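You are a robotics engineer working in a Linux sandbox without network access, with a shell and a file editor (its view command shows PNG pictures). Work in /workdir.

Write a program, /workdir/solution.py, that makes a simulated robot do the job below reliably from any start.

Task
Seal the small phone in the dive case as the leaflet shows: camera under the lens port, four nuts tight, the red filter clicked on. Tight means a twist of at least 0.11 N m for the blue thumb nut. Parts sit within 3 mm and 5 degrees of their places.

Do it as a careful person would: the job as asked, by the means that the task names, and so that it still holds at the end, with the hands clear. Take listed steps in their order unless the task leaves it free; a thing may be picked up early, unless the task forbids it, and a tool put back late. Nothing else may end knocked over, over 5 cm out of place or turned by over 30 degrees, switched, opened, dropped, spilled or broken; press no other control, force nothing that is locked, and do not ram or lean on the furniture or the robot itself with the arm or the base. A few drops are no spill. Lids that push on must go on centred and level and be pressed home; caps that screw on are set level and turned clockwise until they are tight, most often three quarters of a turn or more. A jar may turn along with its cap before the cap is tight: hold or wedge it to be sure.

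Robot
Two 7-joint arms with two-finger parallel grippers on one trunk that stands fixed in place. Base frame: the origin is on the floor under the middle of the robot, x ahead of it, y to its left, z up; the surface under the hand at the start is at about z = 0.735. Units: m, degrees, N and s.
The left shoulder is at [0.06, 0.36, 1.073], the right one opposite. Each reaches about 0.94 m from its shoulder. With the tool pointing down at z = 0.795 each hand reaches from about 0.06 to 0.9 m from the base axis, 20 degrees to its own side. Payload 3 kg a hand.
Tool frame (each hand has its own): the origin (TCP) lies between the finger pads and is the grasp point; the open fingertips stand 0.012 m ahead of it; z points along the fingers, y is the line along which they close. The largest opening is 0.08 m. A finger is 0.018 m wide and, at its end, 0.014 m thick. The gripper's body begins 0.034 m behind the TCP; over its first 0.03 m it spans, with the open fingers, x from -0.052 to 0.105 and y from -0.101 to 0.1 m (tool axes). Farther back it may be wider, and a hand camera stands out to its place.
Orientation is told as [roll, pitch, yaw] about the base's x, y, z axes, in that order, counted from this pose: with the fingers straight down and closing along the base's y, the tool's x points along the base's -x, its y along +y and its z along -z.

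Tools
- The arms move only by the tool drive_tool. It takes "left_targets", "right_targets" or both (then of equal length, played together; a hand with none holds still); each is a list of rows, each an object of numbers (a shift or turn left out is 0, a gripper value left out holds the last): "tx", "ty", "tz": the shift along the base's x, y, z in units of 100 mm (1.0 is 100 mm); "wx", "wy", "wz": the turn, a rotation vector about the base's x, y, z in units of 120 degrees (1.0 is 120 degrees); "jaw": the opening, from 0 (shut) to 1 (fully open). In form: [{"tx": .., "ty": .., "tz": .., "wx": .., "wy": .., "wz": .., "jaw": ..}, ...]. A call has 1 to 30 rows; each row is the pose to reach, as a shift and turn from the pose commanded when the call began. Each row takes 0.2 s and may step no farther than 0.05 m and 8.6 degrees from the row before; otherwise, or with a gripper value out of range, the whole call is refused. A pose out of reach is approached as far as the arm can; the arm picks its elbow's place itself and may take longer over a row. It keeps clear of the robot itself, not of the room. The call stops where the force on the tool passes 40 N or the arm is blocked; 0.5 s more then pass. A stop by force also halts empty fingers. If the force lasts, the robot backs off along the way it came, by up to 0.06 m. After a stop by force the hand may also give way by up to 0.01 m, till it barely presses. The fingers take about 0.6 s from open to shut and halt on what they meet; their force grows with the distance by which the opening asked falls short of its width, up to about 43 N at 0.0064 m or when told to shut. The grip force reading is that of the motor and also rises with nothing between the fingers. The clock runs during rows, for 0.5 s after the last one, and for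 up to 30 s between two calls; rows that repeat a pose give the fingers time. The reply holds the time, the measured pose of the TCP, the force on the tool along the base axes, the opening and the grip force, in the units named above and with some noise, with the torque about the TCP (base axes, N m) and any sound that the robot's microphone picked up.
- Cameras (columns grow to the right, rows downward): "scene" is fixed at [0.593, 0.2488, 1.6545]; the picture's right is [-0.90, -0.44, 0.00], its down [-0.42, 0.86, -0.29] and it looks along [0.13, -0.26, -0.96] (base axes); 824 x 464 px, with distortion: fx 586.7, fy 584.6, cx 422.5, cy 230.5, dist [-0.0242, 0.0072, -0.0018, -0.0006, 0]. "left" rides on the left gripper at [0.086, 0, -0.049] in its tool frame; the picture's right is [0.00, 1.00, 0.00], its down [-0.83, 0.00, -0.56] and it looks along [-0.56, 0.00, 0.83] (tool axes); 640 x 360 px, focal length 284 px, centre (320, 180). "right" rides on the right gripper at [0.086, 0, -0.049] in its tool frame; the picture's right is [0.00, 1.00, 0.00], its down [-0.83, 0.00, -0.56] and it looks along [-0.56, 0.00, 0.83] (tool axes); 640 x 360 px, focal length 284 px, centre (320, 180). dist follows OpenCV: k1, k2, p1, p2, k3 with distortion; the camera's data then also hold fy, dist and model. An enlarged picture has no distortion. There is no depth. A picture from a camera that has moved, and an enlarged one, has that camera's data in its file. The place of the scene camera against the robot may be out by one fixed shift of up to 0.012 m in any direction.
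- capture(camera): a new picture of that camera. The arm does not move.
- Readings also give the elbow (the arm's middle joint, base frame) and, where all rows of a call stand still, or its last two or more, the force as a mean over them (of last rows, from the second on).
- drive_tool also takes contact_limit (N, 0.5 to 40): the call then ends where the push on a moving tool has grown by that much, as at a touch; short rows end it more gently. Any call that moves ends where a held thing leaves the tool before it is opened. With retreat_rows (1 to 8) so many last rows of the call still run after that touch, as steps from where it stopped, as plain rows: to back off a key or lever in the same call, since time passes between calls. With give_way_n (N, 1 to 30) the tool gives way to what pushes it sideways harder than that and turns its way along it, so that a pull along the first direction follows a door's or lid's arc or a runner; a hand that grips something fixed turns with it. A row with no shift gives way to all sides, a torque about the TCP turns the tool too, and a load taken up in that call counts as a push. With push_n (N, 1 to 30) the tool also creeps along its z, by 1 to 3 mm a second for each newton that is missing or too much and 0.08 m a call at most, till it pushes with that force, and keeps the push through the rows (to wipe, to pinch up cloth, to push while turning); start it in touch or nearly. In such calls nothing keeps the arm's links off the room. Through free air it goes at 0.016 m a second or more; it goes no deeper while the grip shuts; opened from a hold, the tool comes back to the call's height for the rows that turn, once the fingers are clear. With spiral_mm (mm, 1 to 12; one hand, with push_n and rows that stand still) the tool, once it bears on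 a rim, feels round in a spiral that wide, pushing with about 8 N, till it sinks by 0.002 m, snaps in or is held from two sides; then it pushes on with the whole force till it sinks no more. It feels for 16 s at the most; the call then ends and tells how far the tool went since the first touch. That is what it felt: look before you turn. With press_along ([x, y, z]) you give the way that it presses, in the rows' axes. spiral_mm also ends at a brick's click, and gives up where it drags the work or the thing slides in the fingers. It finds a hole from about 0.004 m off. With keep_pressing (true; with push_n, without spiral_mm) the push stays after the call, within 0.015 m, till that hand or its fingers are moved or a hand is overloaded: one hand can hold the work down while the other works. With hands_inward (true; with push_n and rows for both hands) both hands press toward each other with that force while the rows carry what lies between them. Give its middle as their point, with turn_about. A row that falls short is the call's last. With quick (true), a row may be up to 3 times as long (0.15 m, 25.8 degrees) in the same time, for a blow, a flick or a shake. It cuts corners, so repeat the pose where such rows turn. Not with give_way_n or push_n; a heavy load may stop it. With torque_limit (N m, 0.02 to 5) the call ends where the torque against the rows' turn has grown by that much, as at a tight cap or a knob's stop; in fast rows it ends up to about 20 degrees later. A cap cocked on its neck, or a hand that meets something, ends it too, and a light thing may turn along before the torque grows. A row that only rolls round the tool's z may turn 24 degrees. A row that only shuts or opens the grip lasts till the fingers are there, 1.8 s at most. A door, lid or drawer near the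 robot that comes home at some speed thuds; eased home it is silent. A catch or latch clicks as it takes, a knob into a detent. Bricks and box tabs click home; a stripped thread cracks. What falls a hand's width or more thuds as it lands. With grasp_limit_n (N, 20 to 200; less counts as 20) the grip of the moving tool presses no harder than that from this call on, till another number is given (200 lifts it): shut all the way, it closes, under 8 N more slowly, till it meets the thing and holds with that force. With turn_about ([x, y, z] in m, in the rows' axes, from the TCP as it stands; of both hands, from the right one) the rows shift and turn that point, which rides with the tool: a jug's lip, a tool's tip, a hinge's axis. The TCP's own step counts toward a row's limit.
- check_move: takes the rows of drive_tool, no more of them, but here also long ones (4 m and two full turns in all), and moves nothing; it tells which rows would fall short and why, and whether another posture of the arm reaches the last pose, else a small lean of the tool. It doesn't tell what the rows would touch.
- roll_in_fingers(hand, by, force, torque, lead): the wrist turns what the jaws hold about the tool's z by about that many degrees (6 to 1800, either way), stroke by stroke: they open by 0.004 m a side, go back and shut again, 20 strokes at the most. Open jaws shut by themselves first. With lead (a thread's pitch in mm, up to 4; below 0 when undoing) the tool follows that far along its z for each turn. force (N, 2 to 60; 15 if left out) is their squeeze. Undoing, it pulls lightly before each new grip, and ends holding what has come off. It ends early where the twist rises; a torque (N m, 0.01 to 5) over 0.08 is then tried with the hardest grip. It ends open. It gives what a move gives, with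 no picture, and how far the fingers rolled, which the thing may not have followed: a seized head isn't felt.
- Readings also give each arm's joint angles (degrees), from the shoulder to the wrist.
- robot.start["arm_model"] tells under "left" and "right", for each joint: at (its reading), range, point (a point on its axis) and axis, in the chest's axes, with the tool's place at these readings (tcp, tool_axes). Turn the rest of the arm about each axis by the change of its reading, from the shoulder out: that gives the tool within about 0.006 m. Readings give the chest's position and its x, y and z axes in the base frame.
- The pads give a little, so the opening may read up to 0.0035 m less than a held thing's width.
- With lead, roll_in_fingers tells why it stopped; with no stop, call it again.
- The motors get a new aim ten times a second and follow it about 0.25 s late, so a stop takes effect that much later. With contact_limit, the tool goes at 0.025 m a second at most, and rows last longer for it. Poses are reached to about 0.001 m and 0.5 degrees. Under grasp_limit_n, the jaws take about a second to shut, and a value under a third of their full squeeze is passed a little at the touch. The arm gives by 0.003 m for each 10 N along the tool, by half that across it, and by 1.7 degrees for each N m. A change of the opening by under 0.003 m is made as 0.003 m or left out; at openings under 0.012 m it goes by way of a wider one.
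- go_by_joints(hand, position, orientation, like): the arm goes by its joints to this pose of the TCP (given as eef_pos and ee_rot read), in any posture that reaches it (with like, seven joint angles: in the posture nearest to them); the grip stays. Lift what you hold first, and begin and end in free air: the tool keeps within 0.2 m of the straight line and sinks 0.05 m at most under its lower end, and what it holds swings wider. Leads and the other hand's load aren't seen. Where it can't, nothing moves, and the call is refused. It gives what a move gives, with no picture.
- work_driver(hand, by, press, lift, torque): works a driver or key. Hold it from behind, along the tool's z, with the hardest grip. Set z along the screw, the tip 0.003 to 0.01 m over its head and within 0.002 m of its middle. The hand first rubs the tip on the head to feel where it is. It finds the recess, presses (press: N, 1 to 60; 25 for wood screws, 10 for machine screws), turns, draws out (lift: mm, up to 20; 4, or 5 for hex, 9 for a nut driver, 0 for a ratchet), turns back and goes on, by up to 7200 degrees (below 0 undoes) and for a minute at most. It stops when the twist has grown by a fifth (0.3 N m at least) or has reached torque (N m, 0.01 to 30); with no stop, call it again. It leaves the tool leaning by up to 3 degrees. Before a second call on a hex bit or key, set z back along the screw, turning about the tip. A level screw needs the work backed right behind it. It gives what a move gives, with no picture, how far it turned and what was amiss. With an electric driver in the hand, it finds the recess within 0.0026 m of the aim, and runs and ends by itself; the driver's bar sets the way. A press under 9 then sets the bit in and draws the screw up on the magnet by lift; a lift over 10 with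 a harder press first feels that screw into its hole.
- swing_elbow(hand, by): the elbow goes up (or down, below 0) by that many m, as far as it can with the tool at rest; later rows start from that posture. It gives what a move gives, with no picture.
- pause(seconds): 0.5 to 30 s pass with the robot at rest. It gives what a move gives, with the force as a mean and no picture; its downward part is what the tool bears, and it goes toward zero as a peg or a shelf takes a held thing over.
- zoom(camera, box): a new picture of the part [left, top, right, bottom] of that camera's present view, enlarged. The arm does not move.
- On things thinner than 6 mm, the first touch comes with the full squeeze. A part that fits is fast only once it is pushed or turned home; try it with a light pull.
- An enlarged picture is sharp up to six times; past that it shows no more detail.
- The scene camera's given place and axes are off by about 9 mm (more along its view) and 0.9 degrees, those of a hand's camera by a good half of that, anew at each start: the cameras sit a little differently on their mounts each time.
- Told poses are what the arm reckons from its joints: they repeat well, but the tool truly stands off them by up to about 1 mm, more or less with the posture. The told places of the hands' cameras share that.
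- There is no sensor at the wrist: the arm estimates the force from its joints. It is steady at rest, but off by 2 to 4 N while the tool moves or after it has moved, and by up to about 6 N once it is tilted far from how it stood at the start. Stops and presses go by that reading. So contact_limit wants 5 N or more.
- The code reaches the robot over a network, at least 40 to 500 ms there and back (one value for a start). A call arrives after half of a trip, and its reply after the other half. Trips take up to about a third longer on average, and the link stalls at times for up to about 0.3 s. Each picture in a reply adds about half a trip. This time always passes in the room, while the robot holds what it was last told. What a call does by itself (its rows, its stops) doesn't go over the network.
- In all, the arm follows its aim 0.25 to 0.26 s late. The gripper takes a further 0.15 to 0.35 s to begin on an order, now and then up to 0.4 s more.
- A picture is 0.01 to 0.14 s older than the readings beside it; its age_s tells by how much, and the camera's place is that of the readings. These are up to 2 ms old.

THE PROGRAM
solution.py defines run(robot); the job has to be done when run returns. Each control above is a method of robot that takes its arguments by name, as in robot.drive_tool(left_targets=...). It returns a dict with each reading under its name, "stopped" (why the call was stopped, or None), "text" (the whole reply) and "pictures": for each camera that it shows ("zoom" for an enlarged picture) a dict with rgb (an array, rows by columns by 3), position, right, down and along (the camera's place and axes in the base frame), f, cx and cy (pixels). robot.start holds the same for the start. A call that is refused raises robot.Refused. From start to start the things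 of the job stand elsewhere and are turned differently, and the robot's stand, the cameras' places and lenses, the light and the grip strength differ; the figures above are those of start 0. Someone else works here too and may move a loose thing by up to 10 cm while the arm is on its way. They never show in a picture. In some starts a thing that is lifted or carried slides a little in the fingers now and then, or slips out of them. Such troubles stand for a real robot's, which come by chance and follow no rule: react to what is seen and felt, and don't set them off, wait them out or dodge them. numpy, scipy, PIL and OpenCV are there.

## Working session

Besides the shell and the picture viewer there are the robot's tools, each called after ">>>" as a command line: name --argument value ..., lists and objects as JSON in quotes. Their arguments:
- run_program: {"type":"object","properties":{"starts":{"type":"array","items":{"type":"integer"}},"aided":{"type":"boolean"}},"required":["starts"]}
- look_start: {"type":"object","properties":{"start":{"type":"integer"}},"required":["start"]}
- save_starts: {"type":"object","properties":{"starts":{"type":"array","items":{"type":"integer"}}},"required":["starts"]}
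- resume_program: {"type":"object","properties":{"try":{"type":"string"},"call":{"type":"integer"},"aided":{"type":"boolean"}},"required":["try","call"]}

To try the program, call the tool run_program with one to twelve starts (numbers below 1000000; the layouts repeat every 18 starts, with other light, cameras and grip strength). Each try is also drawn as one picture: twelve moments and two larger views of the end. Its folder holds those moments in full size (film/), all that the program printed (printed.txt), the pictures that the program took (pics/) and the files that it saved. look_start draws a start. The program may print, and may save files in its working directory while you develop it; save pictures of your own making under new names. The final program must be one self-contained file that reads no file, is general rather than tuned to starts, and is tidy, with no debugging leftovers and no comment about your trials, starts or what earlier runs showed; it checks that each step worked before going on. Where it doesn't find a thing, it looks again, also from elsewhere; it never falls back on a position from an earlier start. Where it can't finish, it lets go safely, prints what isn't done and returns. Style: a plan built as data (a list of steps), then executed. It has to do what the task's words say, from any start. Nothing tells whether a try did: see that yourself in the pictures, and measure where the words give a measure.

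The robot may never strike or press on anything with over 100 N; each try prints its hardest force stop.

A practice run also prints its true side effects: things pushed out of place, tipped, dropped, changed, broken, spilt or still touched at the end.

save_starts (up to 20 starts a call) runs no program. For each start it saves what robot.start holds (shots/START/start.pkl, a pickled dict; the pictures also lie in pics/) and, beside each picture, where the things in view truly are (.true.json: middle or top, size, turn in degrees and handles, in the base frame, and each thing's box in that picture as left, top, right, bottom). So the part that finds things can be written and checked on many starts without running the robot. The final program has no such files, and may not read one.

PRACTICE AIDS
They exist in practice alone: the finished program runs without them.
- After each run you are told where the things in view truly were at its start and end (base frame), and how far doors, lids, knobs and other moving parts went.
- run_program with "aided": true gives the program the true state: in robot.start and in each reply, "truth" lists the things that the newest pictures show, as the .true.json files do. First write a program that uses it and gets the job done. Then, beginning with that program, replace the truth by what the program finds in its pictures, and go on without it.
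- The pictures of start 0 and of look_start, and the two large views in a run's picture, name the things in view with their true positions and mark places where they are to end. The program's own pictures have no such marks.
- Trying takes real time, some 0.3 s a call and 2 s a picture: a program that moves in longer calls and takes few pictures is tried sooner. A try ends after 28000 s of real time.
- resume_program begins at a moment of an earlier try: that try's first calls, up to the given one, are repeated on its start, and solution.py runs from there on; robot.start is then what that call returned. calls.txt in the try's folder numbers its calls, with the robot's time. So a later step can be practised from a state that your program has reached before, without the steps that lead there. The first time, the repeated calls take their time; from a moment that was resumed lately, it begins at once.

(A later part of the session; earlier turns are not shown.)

```bash
cd /workdir; ls -la . src w; cat src/a_geo.py src/b_shapes.py
```

```text
.:
total 60
drwxr-xr-x  8 agent agent  4096 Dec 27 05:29 .
drwxr-xr-x 22 root  root   4096 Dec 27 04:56 ..
drwxr-xr-x  2 agent agent  4096 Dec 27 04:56 pics
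drwxr-xr-x 21 agent agent  4096 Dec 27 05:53 runs
drwxr-xr-x 20 agent agent  4096 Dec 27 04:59 shots
-rw-r--r--  1 agent agent 25618 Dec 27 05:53 solution.py
drwxr-xr-x  2 agent agent  4096 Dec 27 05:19 src
drwxr-xr-x  3 agent agent  4096 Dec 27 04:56 start0
drwxr-xr-x  3 agent agent  4096 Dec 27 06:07 w

src:
total 40
drwxr-xr-x 2 agent agent  4096 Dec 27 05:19 .
drwxr-xr-x 8 agent agent  4096 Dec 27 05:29 ..
-rw-r--r-- 1 agent agent  3358 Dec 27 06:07 a_geo.py
-rw-r--r-- 1 agent agent  6171 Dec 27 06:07 b_shapes.py
-rw-r--r-- 1 agent agent 10631 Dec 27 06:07 c_vision.py
-rw-r--r-- 1 agent agent  7619 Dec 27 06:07 d_arm.py

w:
total 25392
drwxr-xr-x 3 agent agent    4096 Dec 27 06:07 .
drwxr-xr-x 8 agent agent    4096 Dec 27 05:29 ..
-rw-r--r-- 1 agent agent  280170 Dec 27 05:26 a.png
-rw-r--r-- 1 agent agent  279815 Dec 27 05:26 b.png
-rw-r--r-- 1 agent agent    1391 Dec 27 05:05 ba.py
-rw-r--r-- 1 agent agent   23791 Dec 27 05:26 c.png
-rw-r--r-- 1 agent agent    1883 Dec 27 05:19 dev.py
-rw-r--r-- 1 agent agent    2788 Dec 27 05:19 e1.py
-rw-r--r-- 1 agent agent    4733 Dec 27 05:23 e2.py
-rw-r--r-- 1 agent agent    2553 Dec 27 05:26 e3.py
-rw-r--r-- 1 agent agent    1165 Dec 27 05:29 e3h.py
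-rw-r--r-- 1 agent agent    1479 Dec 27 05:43 e4.py
-rw-r--r-- 1 agent agent    2236 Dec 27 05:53 e5.py
-rw-r--r-- 1 agent agent    1280 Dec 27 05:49 e5h.py
-rw-r--r-- 1 agent agent     801 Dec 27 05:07 fh.pkl
-rw-r--r-- 1 agent agent    1566 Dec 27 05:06 fh.py
-rw-r--r-- 1 agent agent 1331779 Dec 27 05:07 fh0.png
-rw-r--r-- 1 agent agent  944827 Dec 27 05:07 fh1.png
-rw-r--r-- 1 agent agent 1288105 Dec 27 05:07 fh2.png
-rw-r--r-- 1 agent agent     394 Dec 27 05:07 fh2.py
-rw-r--r-- 1 agent agent 1491261 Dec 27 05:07 fh3.png
-rw-r--r-- 1 agent agent  714974 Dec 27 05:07 fh4.png
-rw-r--r-- 1 agent agent 1420564 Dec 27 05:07 fh5.png
-rw-r--r-- 1 agent agent 1849857 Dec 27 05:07 fh6.png
-rw-r--r-- 1 agent agent    1493 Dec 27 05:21 fk.py
-rw-r--r-- 1 agent agent    1351 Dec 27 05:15 fl.py
-rw-r--r-- 1 agent agent  309313 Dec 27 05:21 fl0.png
-rw-r--r-- 1 agent agent  311553 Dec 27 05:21 fl1.png
-rw-r--r-- 1 agent agent  326265 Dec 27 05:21 fl2.png
-rw-r--r-- 1 agent agent    1292 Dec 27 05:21 fl2.py
-rw-r--r-- 1 agent agent  313206 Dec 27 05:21 fl3.png
-rw-r--r-- 1 agent agent  319854 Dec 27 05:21 fl4.png
-rw-r--r-- 1 agent agent  317009 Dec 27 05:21 fl5.png
-rw-r--r-- 1 agent agent  311782 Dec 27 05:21 fl6.png
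-rw-r--r-- 1 agent agent  300397 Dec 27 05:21 fl7.png
-rw-r--r-- 1 agent agent  218003 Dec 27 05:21 fp0.png
-rw-r--r-- 1 agent agent  212317 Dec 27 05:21 fp1.png
-rw-r--r-- 1 agent agent  208355 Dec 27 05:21 fp2.png
-rw-r--r-- 1 agent agent  215123 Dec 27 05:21 fp3.png
-rw-r--r-- 1 agent agent  728602 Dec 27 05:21 hand0.png
-rw-r--r-- 1 agent agent  737963 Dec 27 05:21 hand1.png
-rw-r--r-- 1 agent agent  766123 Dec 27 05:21 hand2.png
-rw-r--r-- 1 agent agent    5085 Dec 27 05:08 lib0.py
-rw-r--r-- 1 agent agent 3270656 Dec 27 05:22 m0.png
-rw-r--r-- 1 agent agent 2990430 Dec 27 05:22 m1.png
-rw-r--r-- 1 agent agent 3113544 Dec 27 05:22 m2.png
-rw-r--r-- 1 agent agent     750 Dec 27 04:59 mont.py
-rw-r--r-- 1 agent agent    4274 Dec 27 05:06 off.py
-rw-r--r-- 1 agent agent    2774 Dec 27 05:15 off2.py
-rw-r--r-- 1 agent agent     404 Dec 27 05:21 offl.py
-rw-r--r-- 1 agent agent     592 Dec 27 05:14 r2.py
drwxr-xr-x 2 agent agent    4096 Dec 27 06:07 src_old
-rw-r--r-- 1 agent agent     836 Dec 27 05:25 t1.py
-rw-r--r-- 1 agent agent     537 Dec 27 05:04 tile.py
-rw-r--r-- 1 agent agent     769 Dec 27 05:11 top.py
-rw-r--r-- 1 agent agent 1216078 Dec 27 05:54 v.png
"""Seal a small phone in its dive case: phone, lid, four thumb nuts, red filter.

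Lengths are in metres and poses are 4 x 4 matrices in the base frame. The shapes of the parts are
given in millimetres: x runs toward the camera end and z up. The steps are listed in PLAN.
"""
from collections import namedtuple
from itertools import product

import cv2
import numpy as np
from scipy.ndimage import gaussian_filter1d
from scipy.spatial.transform import Rotation

MM = 1e-3
DEG = np.pi / 180
UP = np.array([0.0, 0.0, 1.0])


class Setback(Exception):
    """A step did not work this time."""


# ---------------------------------------------------------------------------------- geometry

def unit(v):
    return v / max(np.linalg.norm(v), 1e-12)


def dist(a, b):
    return float(np.linalg.norm(np.subtract(a, b)))


def wrap(degrees):
    return (degrees + 180) % 360 - 180


def turn(rotvec):
    return Rotation.from_rotvec(rotvec).as_matrix()


def rotvec(R):
    return Rotation.from_matrix(R).as_rotvec()


def pose(p=(0, 0, 0), R=None):
    T = np.eye(4)
    T[:3, 3] = p
    if R is not None:
        T[:3, :3] = R
    return T


def level(p=(0, 0, 0), yaw=0.0):
    return pose(p, turn(UP * yaw * DEG))


def pitched(degrees):
    return pose(R=turn([0, degrees * DEG, 0]))


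def inverse(T):
    return pose(-T[:3, :3].T @ T[:3, 3], T[:3, :3].T)


def place(T, points):
    return np.asarray(points) @ T[:3, :3].T + T[:3, 3]


def nudged(T, x):
    """T shifted by x[:3] and turned by x[3:], both in its own axes."""
    return T @ pose(x[:3], turn(x[3:6]))


def shifted(T, shift):
    return pose(T[:3, 3] + shift, T[:3, :3])


def apart(S, T):
    """The distance between two poses, seen from above."""
    return dist(S[:2, 3], T[:2, 3])


def yaw_of(T):
    return float(np.arctan2(T[1, 0], T[0, 0]) / DEG)


def angle(a, b):
    return float(np.arccos(np.clip(unit(a) @ unit(b), -1, 1)) / DEG)


def tilt_of(T):
    """The angle between a pose's z axis and the vertical, whichever way the axis points."""
    return float(np.arccos(min(abs(T[2, 2]), 1)) / DEG)


def swing(a, b):
    """The rotation vector of the smallest turn from direction a to direction b."""
    return unit(np.cross(a, b)) * angle(a, b) * DEG


def levelled(T, within):
    """T set exactly upright if it is tilted by no more than so many degrees."""
    return level(T[:3, 3], yaw_of(T)) if tilt_of(T) <= within else T


def meet(origins, directions):
    """The point nearest to several lines."""
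    across = [np.eye(3) - np.outer(unit(d), unit(d)) for d in directions]
    return np.linalg.solve(sum(across), sum(A @ p for A, p in zip(across, origins)))


def spread(shift, tilt):
    """By how much a pose may be off: millimetres along and degrees about its x, y and z."""
    return np.r_[np.multiply(shift, MM), np.multiply(tilt, DEG)]


def solve(residuals, spreads, scale, x, rounds):
    """Robust least squares. Each unknown is drawn toward 0 and may stray by about its spread."""
    stiffness = 1 / np.square(spreads)
    for _ in range(rounds):
        r = residuals(x) / scale
        J = np.stack([(residuals(x + d) / scale - r) / 1e-6 for d in 1e-6 * np.eye(len(x))], 1)
        w = 1 / (1 + r * r)
        x = x - np.linalg.solve(J.T @ (w[:, None] * J) + np.diag(stiffness),
                                J.T @ (w * r) + stiffness * x)
    return x


# ------------------------------------------------------------------------------------ shapes

def grid(xs, ys, zs):
    return np.array(list(product(xs, ys, zs))) * MM


def disc(radius, z, x=0.0):
    t = np.arange(36) * 10 * DEG
    return np.c_[x + radius * np.cos(t), radius * np.sin(t), np.full(len(t), z)] * MM


def plate(length, width, radius, z, x=0.0):
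    """A rectangle with rounded corners."""
    return np.array([(x + a * (length / 2 - radius + radius * np.cos(t)),
                      b * (width / 2 - radius + radius * np.sin(t)), z)
                     for a, b, t in product((1, -1), (1, -1), np.linspace(0, np.pi / 2, 6))]) * MM


def stack(*rings):
    return np.vstack(rings)


def knob(radius, height, bevel=0.8):
    """A bevelled cylinder about its own middle."""
    return stack(*[disc(r, side * z) for side in (1, -1)
                   for r, z in ((radius, height / 2 - bevel), (radius - bevel, height / 2))])


TOOL_DOWN = np.diag([-1.0, 1.0, -1.0])
TIP = 12 * MM
HAND = stack(grid((-20, 20), np.linspace(-104, 104, 11), (-34, -90)),
             grid((-53, -36), (-18, 0, 18), (-46, -85)),
             grid((75, 105), (-20, 0, 20), (-42, -85)),
             grid((-50, 50), (-50, 50), (-130, -250)))
FINGER = stack(*[grid((-half, 0, half), (0, thick / 2, thick), [z])
                 for z, half, thick in ((12, 9, 14), (2, 9, 15), (-8, 9, 16), (-34, 11, 27))])


def fingers(gap):
    """Points on both fingers, in the tool frame."""
    finger = FINGER + [0, gap / 2, 0]
    return finger, finger * [1, -1, 1]


def tool(p=(0, 0, 0), yaw=0.0, lean=(0, 0, 0)):
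    """A tool pose: fingers down, turned by yaw degrees, then leaned by a rotation vector."""
    return pose(p, turn(lean) @ turn(UP * yaw * DEG) @ TOOL_DOWN)


def backed(T, by):
    """A tool pose drawn back along the fingers."""
    return T @ pose([0, 0, -by])


# An edge is the outline of a convex shape. The colour grows (RISES) or fades (FALLS) outward
# across the outline, or the outline is a dark LINE. A kind's most striking edge comes first.
Edge = namedtuple("Edge", "corners colour contrast")
RISES, FALLS, LINE = 1, -1, 0
# A solid is an upright block with rounded corners, to keep the hand clear of.
Solid = namedtuple("Solid", "x y length width radius low high")
# A grip is the pose of a tool whose fingers close on the middle of a part's sides.
Grip = namedtuple("Grip", "frame width cost")
# A patch is the coloured area by which a part is spotted.
Patch = namedtuple("Patch", "colour x z length width")
# Bites are how far the fingertips may pass a grip's middle, the best first. A round kind has no edges.
Kind = namedtuple("Kind", "name body patch edges solids grips bites")


def grips(places, yaws, width, cost=0.0):
    return [Grip(tool(np.array([x, 0, z]) * MM, yaw), width * MM, cost) for (x, z), yaw in product(places, yaws)]


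def round_kind(name, colour, diameter, height):
    by_faces = [Grip(pose(R=turn([side * 90 * DEG, 0, 0])) @ pitched(spin), height * MM, 4.0)
                for side, spin in product((1, -1), (0, 180))]
    return Kind(name, knob(diameter / 2 - 0.15, height), Patch(colour, 0, 0, diameter, diameter), [],
                [Solid(0, 0, diameter, diameter, diameter / 2, -height / 2, height / 2)],
                grips([(0, 0)], range(0, 360, 15), diameter) + by_faces, (3.5, 2, 0.5, -1))


STUDS = [(73, 38), (-73, -38), (-73, 38), (73, -38)]
CASE_BODY = stack(plate(166, 100, 11.4, 1), plate(166, 100, 11.4, 15))
CASE_RIM = [Edge(CASE_BODY, "yellow", FALLS), Edge(plate(129, 95.1, 8.1, 16), "light", LINE)]
CASE_FLOOR = [Edge(plate(81.7, 51.5, 3.9, 4.1, x=-14.15), "yellow", RISES),
              Edge(disc(6.5, 4.1, x=46.85), "yellow", RISES)]
CASE = Kind("housing", stack(plate(166, 100, 11, 0), plate(166, 100, 11, 16)), Patch("yellow", 0, 10, 166, 100),
            CASE_RIM + CASE_FLOOR,
            [Solid(0, 0, 166, 100, 11, 0, 4)]
            + [solid for s in (1, -1) for solid in (Solid(s * 72.5, 0, 21, 100, 0, 0, 16),
                                                    Solid(0, s * 47.5, 144, 5, 0, 0, 16),
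                                                    Solid(s * 77, 0, 42, 56, 0, 0, 8.5))]
            + [Solid(x, y, 10, 10, 5, 0, 30) for x, y in STUDS],
            grips([(72.5, 14), (-72.5, 14)], (90, -90), 21), (4, 2.5, 1))
PHONE = Kind("phone", stack(plate(118, 56, 8, 0), plate(118, 56, 8, 9)), Patch("teal", 0, 9, 115, 53),
             [Edge(plate(114.8, 52.8, 6.5, 9), "teal", FALLS), Edge(disc(7.2, 9.1, x=44), "teal", RISES)],
             [Solid(0, 0, 118, 56, 8, 0, 9)],
             grips([(0, 4.5)], (0, 180), 56) + grips([(18, 4.5), (-18, 4.5)], (0, 180), 56, 2.0), (3, 1.5, 0))
HANDLE = stack(*[plate(49.7 - cut, 15.5 - cut, 3 - cut / 2, z, x=-12)
                 for z, cut in ((6.8, 0), (15.2, 0), (16.7, 0.8), (17.8, 3), (18.2, 5.8))])
PORT = stack(disc(13.95, 5.5, x=44.1), disc(13.95, 15, x=44.1))
LID = Kind("lid", stack(plate(166, 100, 11, 0), plate(166, 100, 11, 5)), Patch("yellow", -12, 13, 50, 16),
           [Edge(HANDLE, "yellow", FALLS), Edge(PORT, "light", RISES), Edge(disc(10.2, 15.3, x=44.1), "light", FALLS)],
           [Solid(0, 0, 166, 100, 11, 0, 5), Solid(-12, 0, 50, 16, 3, 0, 18), Solid(44, 0, 28, 28, 14, 0, 15)],
           grips([(-3, 11.5)], [180], 15.5) + grips([(-3, 11.5)], [0], 15.5, 1.5), (4, 2.5, 1))
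NUT = round_kind("nut", "blue", 18, 11)
FILTER = round_kind("filter", "red", 35, 13)
BOARD_DEPTH, BOARD_WIDTH, BOARD_HEIGHT = 270, 520, 6
BOARD_BODY = grid((-BOARD_DEPTH / 2, BOARD_DEPTH / 2), (-BOARD_WIDTH / 2, BOARD_WIDTH / 2), (0, BOARD_HEIGHT))
BOARD_SOLID = Solid(0, 0, BOARD_DEPTH + 5, BOARD_WIDTH + 5, 0, -50, BOARD_HEIGHT - 0.5)


def distance_to(solids, T, points):
    """How near the points come to the solids of a thing at pose T."""
    u, v, w = (place(inverse(T), points) / MM).T
    x, y, length, width, radius, low, high = np.array(solids, float).T[..., None]
    q = np.stack([abs(u - x) - length / 2 + radius, abs(v - y) - width / 2 + radius])
    beside = np.linalg.norm(np.maximum(q, 0), axis=0) + np.minimum(q.max(0), 0) - radius
    return float(np.maximum(beside, np.maximum(low - w, w - high)).min()) * MM
```

```bash
cd /workdir; cat src/c_vision.py
```

```text
# ------------------------------------------------------------------------------------ vision

PICTURE = np.array([640, 360])
COLOURS = {
    "yellow": lambda r, g, b: np.minimum(r, g) - b,
    "teal": lambda r, g, b: np.minimum(g, b) - r - abs(g - b),
    "blue": lambda r, g, b: b - np.maximum(r, g),
    "red": lambda r, g, b: r - np.maximum(g, b) - abs(g - b),
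}
VIVID = 0.09
FAN = np.array([[np.cos(t), np.sin(t)] for t in np.arange(72) * 5 * DEG])
Fit = namedtuple("Fit", "pose quality mount")


class Shot:
    """A picture from a hand's camera, with the camera's place. blind masks the fingers and the border."""

    def __init__(self, picture, arm):
        self.rgb = picture["rgb"].astype(np.float32)
        self.f, self.centre = picture["f"], np.array([picture["cx"], picture["cy"]]) - 0.5
        axes = np.stack([picture[k] for k in ("right", "down", "along")], 1)
        self.told = pose(picture["position"], Rotation.from_matrix(axes).as_matrix())
        self.mount, self.eye = arm.mount, nudged(self.told, arm.mount)
        self.channels = {}
        self.blind = np.ones(self.rgb.shape[:2], np.uint8)
        self.blind[3:-3, 3:-3] = 0
        for finger in fingers(arm.gap):
            self.hide(place(arm.tcp, finger))

    def project(self, points, eye=None):
        eye = self.eye if eye is None else eye
        d = (np.asarray(points) - eye[:3, 3]) @ eye[:3, :3]
        return d[..., :2] / np.maximum(d[..., 2:], 5 * MM) * self.f + self.centre

    def on_height(self, pixels, z):
        """Where the pixels' rays meet the level plane at z."""
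        d = np.c_[(pixels - self.centre) / self.f, np.ones(len(pixels))] @ self.eye[:3, :3].T
        return self.eye[:3, 3] + d * (z - self.eye[2, 3]) / np.minimum(d[:, 2:], -0.02)

    def scale(self, point):
        """Pixels to the metre at a point."""
        return self.f / dist(self.eye[:3, 3], point)

    def channel(self, colour):
        if colour not in self.channels:
            total = self.rgb.sum(2) + 60
            self.channels[colour] = (np.log(total) / 3 if colour == "light" else
                                     np.maximum(COLOURS[colour](*self.rgb.transpose(2, 0, 1)) / total, 0))
        return self.channels[colour]

    def vivid(self, colour):
        """The mask of a colour, without specks."""
        mask = (self.channel(colour) > VIVID).astype(np.uint8)
        return mask & cv2.dilate(cv2.erode(mask, np.ones((2, 2))), np.ones((5, 5)))

    def cover(self, points):
        """The mask of a convex shape."""
        corners = np.clip(self.project(points), -2e4, 2e4).round().astype(np.int32)
        return cv2.fillConvexPoly(np.zeros_like(self.blind), cv2.convexHull(corners), 1)

    def hide(self, points):
        self.blind |= self.cover(points)

    def shows(self, pixels):
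        return sample(self.blind, pixels[None], 1)[0] == 0


def sample(image, pixels, outside):
    pixels = pixels.astype(np.float32)
    return cv2.remap(image, pixels[..., 0], pixels[..., 1], cv2.INTER_LINEAR, borderValue=outside)


def grown(mask, pixels):
    return (cv2.distanceTransform(1 - mask, cv2.DIST_L2, 3) <= pixels).astype(np.uint8)


def hull_of(mask):
    return cv2.convexHull(cv2.findNonZero(mask)).reshape(-1, 2).astype(float)


def patches(shot, patch, z):
    """The level pose, on the plane at z, of each whole area that has a patch's colour and about its size."""
    mask = shot.vivid(patch.colour)
    scale = shot.scale(shot.on_height(PICTURE[None] / 2, z)[0])
    count, labels, stats, _ = cv2.connectedComponentsWithStats(grown(mask, patch.length / 25 * MM * scale))
    found = []
    for k in 1 + np.argsort(-stats[1:, cv2.CC_STAT_AREA])[:30]:
        hull = hull_of(mask * (labels == k))
        (x, y), sides, heading = cv2.minAreaRect((shot.on_height(hull, z)[:, :2] / MM).astype(np.float32))
        fits = all(0.55 * size < side < 1.2 * size + 16 for side, size in zip(sorted(sides), (patch.width, patch.length)))
        if fits and shot.shows(hull + 2 * np.sign(hull - hull.mean(0))).all():
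            found.append(level([x * MM, y * MM, z], heading + 90 * (sides[0] < sides[1])))
    return found


def outline(shot, T, corners, eye):
    """Points along a convex shape's outline in a picture, and the outward normals there."""
    u = shot.project(place(T, corners), eye)
    a = cv2.convexHull(u.astype(np.float32), returnPoints=False).ravel()
    b = np.roll(a, -1)
    length = np.maximum(np.linalg.norm(u[b] - u[a], axis=1), 1e-9)
    run = np.r_[0, np.cumsum(length)]
    s = np.linspace(0, run[-1], int(np.clip(run[-1] / 7, 16, 300)), endpoint=False)
    k = np.searchsorted(run, s, "right") - 1
    t = ((s - run[k]) / length[k])[:, None]
    normals = (u[b] - u[a])[k][:, ::-1] * [1, -1] / length[k, None]
    normals *= np.sign(((u[a][k] - u.mean(0)) * normals).sum(1))[:, None]
    return corners[a[k]] * (1 - t) + corners[b[k]] * t, normals


def find_edge(image, pixels, normals, reach, contrast):
    """How far along each normal the strongest edge lies, and whether there is one."""
    s = np.arange(-reach - 6, reach + 6.1, 0.5)
    line = pixels[:, None] + s[None, :, None] * normals[:, None]
    aside = normals[:, None, ::-1] * [1.5, -1.5]
    profile = sum(sample(image, line + k * aside, np.nan) for k in (-1, 0, 1)) / 3
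    if contrast == LINE:
        response = 12 * gaussian_filter1d(profile, 3, axis=1, order=2, truncate=3.5)
    else:
        response = 5 * contrast * gaussian_filter1d(profile, 2, axis=1, order=1)
    response, s = np.nan_to_num(response[:, 11:-11]), s[11:-11]
    i = response[:, 1:-1].argmax(1) + 1
    a, b, c = (response[np.arange(len(i)), i + k] for k in (-1, 0, 1))
    offset = s[i] + 0.5 * np.clip(0.5 * (a - c) / np.minimum(a - 2 * b + c, -1e-9), -1, 1)
    return offset, (b >= a) & (b >= c) & (b > 0.02)


def fit_edges(shots, edges, T, spreads, reach):
    """Fits a shape's edges to the pictures, searching within reach at first and then ever nearer.

    The quality is the least share of an edge that is found where the pose puts it. With twelve
    spreads, the last six let the mount of the camera that took the pictures be fitted as well.
    """
    def eyes(x):
        return [shot.eye if len(x) == 6 else nudged(shot.told, shot.mount + x[6:]) for shot in shots]

    def residuals(x):
        at, eye = nudged(T, x), eyes(x)
        return np.concatenate([((shots[i].project(place(at, points), eye[i]) - seen) * normals).sum(1)
                               for i, points, seen, normals in matches])

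    x = np.zeros(len(spreads))
    for reach in np.geomspace(reach, 0.5 * MM, 3 + int(np.log2(reach / MM))):
        at, matches, owners, scales, in_view = nudged(T, x), [], [], [], np.zeros(len(edges))
        for (i, eye), (k, edge) in product(enumerate(eyes(x)), enumerate(edges[:1] if reach > 5 * MM else edges)):
            points, normals = outline(shots[i], at, edge.corners, eye)
            pixels = shots[i].project(place(at, points), eye)
            span = int(np.clip(reach * shots[i].scale(place(at, edge.corners.mean(0))), 3, 80))
            offset, found = find_edge(shots[i].channel(edge.colour), pixels, normals, span, edge.contrast)
            seen, visible = pixels + offset[:, None] * normals, shots[i].shows(pixels)
            found &= visible & shots[i].shows(seen)
            matches.append((i, points[found], seen[found], normals[found]))
            owners += [k] * found.sum()
            scales += [max(0.7, span / 6)] * found.sum()
            in_view[k] += visible.sum()
        if len(owners) < 15:
            return Fit(T, 0.0, shots[0].mount)
        x = solve(residuals, spreads, np.array(scales), x, 4)
    close = np.bincount(np.array(owners)[abs(residuals(x)) < 2.5 * np.array(scales)], minlength=len(edges))
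    shares = (close / np.maximum(in_view, 1))[in_view >= min(12, in_view.max())]
    return Fit(nudged(T, x), shares.min(), shots[0].mount + (x[6:] if len(x) > 6 else 0))


def silhouette(shot, colour, corners, slack):
    """How far a colour extends, in each direction of FAN, within slack of a shape's place in a
    picture, and in which of those directions nothing cuts it off."""
    mask = shot.vivid(colour) & grown(shot.cover(corners), slack * shot.scale(corners.mean(0)))
    if mask.sum() < 30:
        return np.zeros(len(FAN)), np.zeros(len(FAN), bool)
    hull = hull_of(mask)
    along = hull @ FAN.T
    return along.max(0), shot.shows(hull[along.argmax(0)] + 2 * FAN)


def fit_knob(shots, kind, T, spreads, reach):
    """Fits a round part to its silhouettes. The quality is the share of them that agrees with the pose."""
    def residuals(x):
        corners = place(nudged(T, x), kind.body)
        return np.concatenate([((shot.project(corners) @ FAN.T).max(0) - extent)[free] / shot.scale(T[:3, 3])
                               for shot, (extent, free) in zip(shots, seen)])

    x = np.zeros(6)
    for slack, scale in ((reach, 2 * MM), (reach, 0.6 * MM), (2 * MM, 0.3 * MM), (1.2 * MM, 0.15 * MM)):
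        seen = [silhouette(shot, kind.patch.colour, place(nudged(T, x), kind.body), slack) for shot in shots]
        if min(free.sum() for _, free in seen) < len(FAN) / 3:
            return Fit(T, 0.0, None)
        x = solve(residuals, spreads, scale, x, 3)
    return Fit(nudged(T, x), float(np.mean(1 / (1 + np.square(residuals(x) / (0.35 * MM))))), None)


def find_board(shots, z):
    """The pose of the grey board: the place where its outline best matches the pictures' contrasts."""
    cell = 4 * MM
    xs, ys = np.arange(0.3, 1.1, cell), np.arange(-0.65, 0.65, cell)
    plane = np.stack(np.meshgrid(xs, ys, [z + BOARD_HEIGHT / 2 * MM], indexing="ij"), -1)[:, :, 0]
    slopes = 0
    for shot in shots:
        light = sample(np.where(shot.blind, np.nan, shot.channel("light")), shot.project(plane), np.nan)
        slopes += np.clip(np.nan_to_num(np.gradient(cv2.GaussianBlur(light, (5, 5), 1.2))), -0.01, 0.01)
    places = []
    for yaw in np.arange(-18, 18.1, 1.5):
        corners = place(level(yaw=yaw), BOARD_BODY)[:, 1::-1] / cell + 80
        shape = cv2.fillConvexPoly(np.ones((161, 161), np.float32), cv2.convexHull(corners.round().astype(np.int32)), 0)
        match = sum(cv2.filter2D(slope, -1, kernel, borderType=cv2.BORDER_CONSTANT)
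                    for slope, kernel in zip(slopes, np.gradient(shape)))
        i, j = np.unravel_index(match.argmax(), match.shape)
        places.append((match.max(), level([xs[i], ys[j], z], yaw)))
    rough = max(places, key=lambda entry: entry[0])[1]
    return fit_edges(shots, [Edge(BOARD_BODY, "light", RISES)], rough, spread((9, 9, 0.01), (0.01, 0.01, 2)), 8 * MM)
```

```bash
cd /workdir; cat src/d_arm.py; cat w/dev.py
```

```text
# -------------------------------------------------------------------------------------- arms

CAMERA = pose([0.086, 0, -0.049], np.array([[0, -0.8264, -0.5631], [1, 0, 0], [0, -0.5631, 0.8264]]))
FOCAL = 283.9
WIDEST = 80 * MM


class Link:
    """The robot and its newest readings."""

    def __init__(self, robot):
        self.robot, self.readings = robot, robot.start

    def call(self, control, **arguments):
        try:
            reply = getattr(self.robot, control)(**arguments)
        except self.robot.Refused as refusal:
            raise Setback(f"{control} was refused: {refusal}") from refusal
        if "left_eef_pos" in reply:
            self.readings = reply
        return reply


class Arm:
    """One arm with its camera.

    aim is the pose last commanded and mount the camera's mounting error. load is the thing in
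    the fingers and held that thing's pose in the tool frame.
    """

    def __init__(self, link, side):
        self.link, self.side = link, side
        self.sign = 1 if side == "left" else -1
        self.shoulder = np.add(link.readings["chest position"], link.robot.start["arm_model"][side]["point"][0])
        self.home = tool([0.4, 0.36 * self.sign, 1.05])
        self.aim, self.mount = self.tcp, np.zeros(6)
        self.load = self.held = None

    def reading(self, name):
        return np.array(self.link.readings[f"{self.side}_{name}"])

    @property
    def tcp(self):
        R = Rotation.from_euler("xyz", self.reading("ee_rot"), degrees=True).as_matrix()
        return pose(self.reading("eef_pos"), R @ TOOL_DOWN)

    @property
    def gap(self):
        return float(self.reading("finger_gap"))

    def easy_yaw(self, T):
        """The yaw in the middle of the wrist's range at a place."""
        dx, dy = T[:2, 3] - self.shoulder[:2]
        return float(np.arctan2(dy, dx) / DEG) - 45 * self.sign

    def attitude(self, T):
        """The lean of a tool pose and its yaw, counted the way round that the wrist can take."""
        lean, easy = swing(-UP, T[:3, 2]), self.easy_yaw(T)
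        return lean, easy + wrap(yaw_of(turn(-lean) @ T[:3, :3] @ TOOL_DOWN) - easy)

    def stretch(self, T):
        """The distance from the shoulder to the wrist at a tool pose."""
        v = place(T, [0, 0, -0.207]) - self.shoulder
        along = v @ T[:3, 2]
        return float(np.hypot(np.sqrt(max(v @ v - along ** 2, 0)) - 0.088, along))

    def strain(self, T):
        """The cost of a tool pose: 0 with the arm at ease, infinite beyond its reach."""
        stretch = self.stretch(T)
        if not 0.21 < stretch < 0.712:
            return np.inf
        twist = abs(self.attitude(T)[1] - self.easy_yaw(T))
        return np.inf if twist > 135 else max(stretch - 0.66, 0) / 0.03 + max(twist - 80, 0) / 50

    def path(self, start, goal, step, turn_step=8.0):
        """Evenly spaced poses from start to goal."""
        (lean0, yaw0), (lean1, yaw1) = self.attitude(start), self.attitude(goal)
        swept = dist(lean0, lean1) / DEG + abs(yaw1 - yaw0)
        count = int(max(dist(start[:3, 3], goal[:3, 3]) / step, swept / turn_step)) + 1
        return [tool(start[:3, 3] * (1 - t) + goal[:3, 3] * t, yaw0 * (1 - t) + yaw1 * t, lean0 * (1 - t) + lean1 * t)
                for t in np.arange(1, count + 1) / count]

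    def route(self, goals, step, turn_step):
        poses = [self.aim]
        for goal in goals:
            poses += self.path(poses[-1], goal, step, turn_step)
        return poses[1:]

    def rows(self, poses, gap=None):
        rows = []
        for T in poses:
            move = np.r_[(T[:3, 3] - self.aim[:3, 3]) * 10, rotvec(T[:3, :3] @ self.aim[:3, :3].T) / (120 * DEG)]
            rows.append(dict(zip(("tx", "ty", "tz", "wx", "wy", "wz"), move.tolist())))
            if gap is not None:
                rows[-1]["jaw"] = float(np.clip(gap / WIDEST, 0, 1))
        return {f"{self.side}_targets": rows}

    def can_reach(self, *goals):
        rows = self.rows(self.route(goals, 0.1, 30)[:30])
        return "fall short" not in self.link.call("check_move", **rows)["text"]

    def follow(self, poses, gap=None, **options):
        """Drives through the poses; gives why the arm stopped short, or None."""
        for k in range(0, len(poses), 20):
            part = poses[k:k + 20]
            reply = self.link.call("drive_tool", **self.rows(part, gap), **options)
            short = reply["stopped"] or ("out of reach" if "out of reach" in reply["text"] else None)
            self.aim = self.tcp if short or "push_n" in options else part[-1]
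            if self.load is not None and gap is None and self.gap < 5 * MM:
                thing, self.load = self.load, None
                raise Setback(f"the {thing.kind.name} slipped out of the fingers")
            if short:
                return short
        return None

    def move(self, *goals, step=40 * MM, gap=None):
        poses = self.route(goals, step, 8.4)
        short = self.follow(poses + poses[-1:], gap)
        if short:
            raise Setback(f"the {self.side} arm stopped: {short}")

    def settle(self, goal):
        """Moves to a near pose and trims the aim if the tool comes to rest too far off it."""
        self.move(goal, step=8 * MM)
        error = goal[:3, 3] - self.tcp[:3, 3]
        if np.linalg.norm(error[:2]) > 0.6 * MM:
            self.move(shifted(self.aim, 0.7 * error))

    def feel(self, shift, force):
        """Moves straight on until it meets so many newtons; gives how far it fell short."""
        start, way = self.aim, unit(shift)
        if not self.follow(self.route([shifted(start, shift)], 25 * MM, 8.4), contact_limit=force):
            return 0.0
        gone = (self.tcp - start)[:3, 3] @ way
        self.aim = shifted(start, way * gone)
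        return float(np.linalg.norm(shift) - gone)

    def press(self, force, **options):
        """Pushes along the fingers with so many newtons; gives what was heard."""
        self.follow([self.aim] * 7, push_n=force, **options)
        return self.link.readings.get("heard") or ""

    def jaws(self, gap):
        self.follow([self.aim] * 2, gap)

    def roll(self, degrees, squeeze, torque, lead):
        """Turns the thing between the fingers clockwise; gives how far, and whether it met the torque."""
        reply = self.link.call("roll_in_fingers", hand=self.side, by=float(degrees), force=squeeze,
                               torque=torque, lead=lead)
        self.aim = self.tcp
        if reply["stopped"] and "twist" not in reply["stopped"]:
            raise Setback(f"turning stopped: {reply['stopped']}")
        return reply["fingers rolled"], bool(reply["stopped"])

    def look(self, points=None, margin=0.0):
        """A picture, enlarged to take in just the points and a margin round them if there are any."""
        if points is not None:
            d = place(inverse(nudged(self.tcp @ CAMERA, self.mount)), points)
            depth = np.maximum(d[:, 2:], 5 * MM)
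            low, high = (np.clip(pick((d[:, :2] + side * margin) / depth, 0) * FOCAL + PICTURE / 2, 0, PICTURE)
                         for pick, side in ((np.min, -1), (np.max, 1)))
            size = PICTURE * max(((high - low) / PICTURE).max(), 1 / 6)
            if size[0] < 0.9 * PICTURE[0]:
                corner = np.clip((low + high - size) / 2, 0, PICTURE - size)
                reply = self.link.call("zoom", camera=self.side, box=np.r_[corner, corner + size].tolist())
                return Shot(reply["pictures"]["zoom"], self)
        return Shot(self.link.call("capture", camera=self.side)["pictures"][self.side], self)



# ---- dev helpers
import pickle
def say(tag,a,out=None):
    r=a.link.readings; h=a.side
    extra=[l for l in r['text'].split('\n') if not l.startswith(('left_','right_','time_s','chest')) and 'allow a turn' not in l]
    print(tag,r['time_s'],r[h+'_eef_pos'],r[h+'_ee_rot'],'F',r[h+'_ft_force'],'M',r[h+'_moment'],'gap',r[h+'_finger_gap'],r[h+'_grip_force'],extra or '')
def truth(link,name,cam='scene',near=None,show=True):
    out=link.call('capture',camera=cam)
    ts=[t for t in out['truth'] if name in t['name']]
    if near is not None: ts=sorted(ts,key=lambda t:dist(t['centre'][:2],near[:2]))[:1]
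    if show:
        for t in ts: print('    true',t['name'],t['centre'],t['yaw'],t['tilt'],t['foot_top_z'],{k:v for k,v in t.items() if k not in('name','centre','yaw','tilt','foot_top_z','size','box')} or '')
    return ts
def show(T): return f'{(T[:3,3]*1e3).round(2)} yaw {yaw_of(T):.2f} tilt {tilt_of(T):.2f}'
def sc(s): return {k:round(float(v),2) for k,v in s.items()}
def draw(name,shot,T,edges):
    im=np.ascontiguousarray(shot.rgb[:,:,::-1].astype(np.uint8))
    for e in (edges.values() if isinstance(edges,dict) else [(edges,)]):
        P,_=outline(shot,T,e[0],shot.eye)
        for q in np.clip(shot.project(place(T,P)),-1000,2000): cv2.circle(im,tuple(np.round(q*8).astype(int).tolist()),8,(255,0,255),-1,cv2.LINE_AA,3)
    cv2.imwrite(name+'.png',im)
def keep(name,shots):
    pickle.dump([dict(rgb=s.rgb.astype(np.uint8),f=s.f,cx=s.centre[0],cy=s.centre[1],position=s.told[:3,3],right=s.told[:3,0],down=s.told[:3,1],along=s.told[:3,2],mount=s.arm.mount,tcp=s.tcp,gap=s.gap) for s in shots],open(name+'.pkl','wb'))
def viewpose(X,d,yaw,pitch=0,off=25):
    T=tool([0,0,0],yaw,turn(UP*yaw*DEG)@[0,pitch*DEG,0])
    ray=np.array([-np.sin(off*DEG),0,np.cos(off*DEG)])
    return shifted(T,np.array(X)-place(T,CAMERA[:3,3]+d*ray))
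FREE=np.array([.02]*3+[.2]*3)
```

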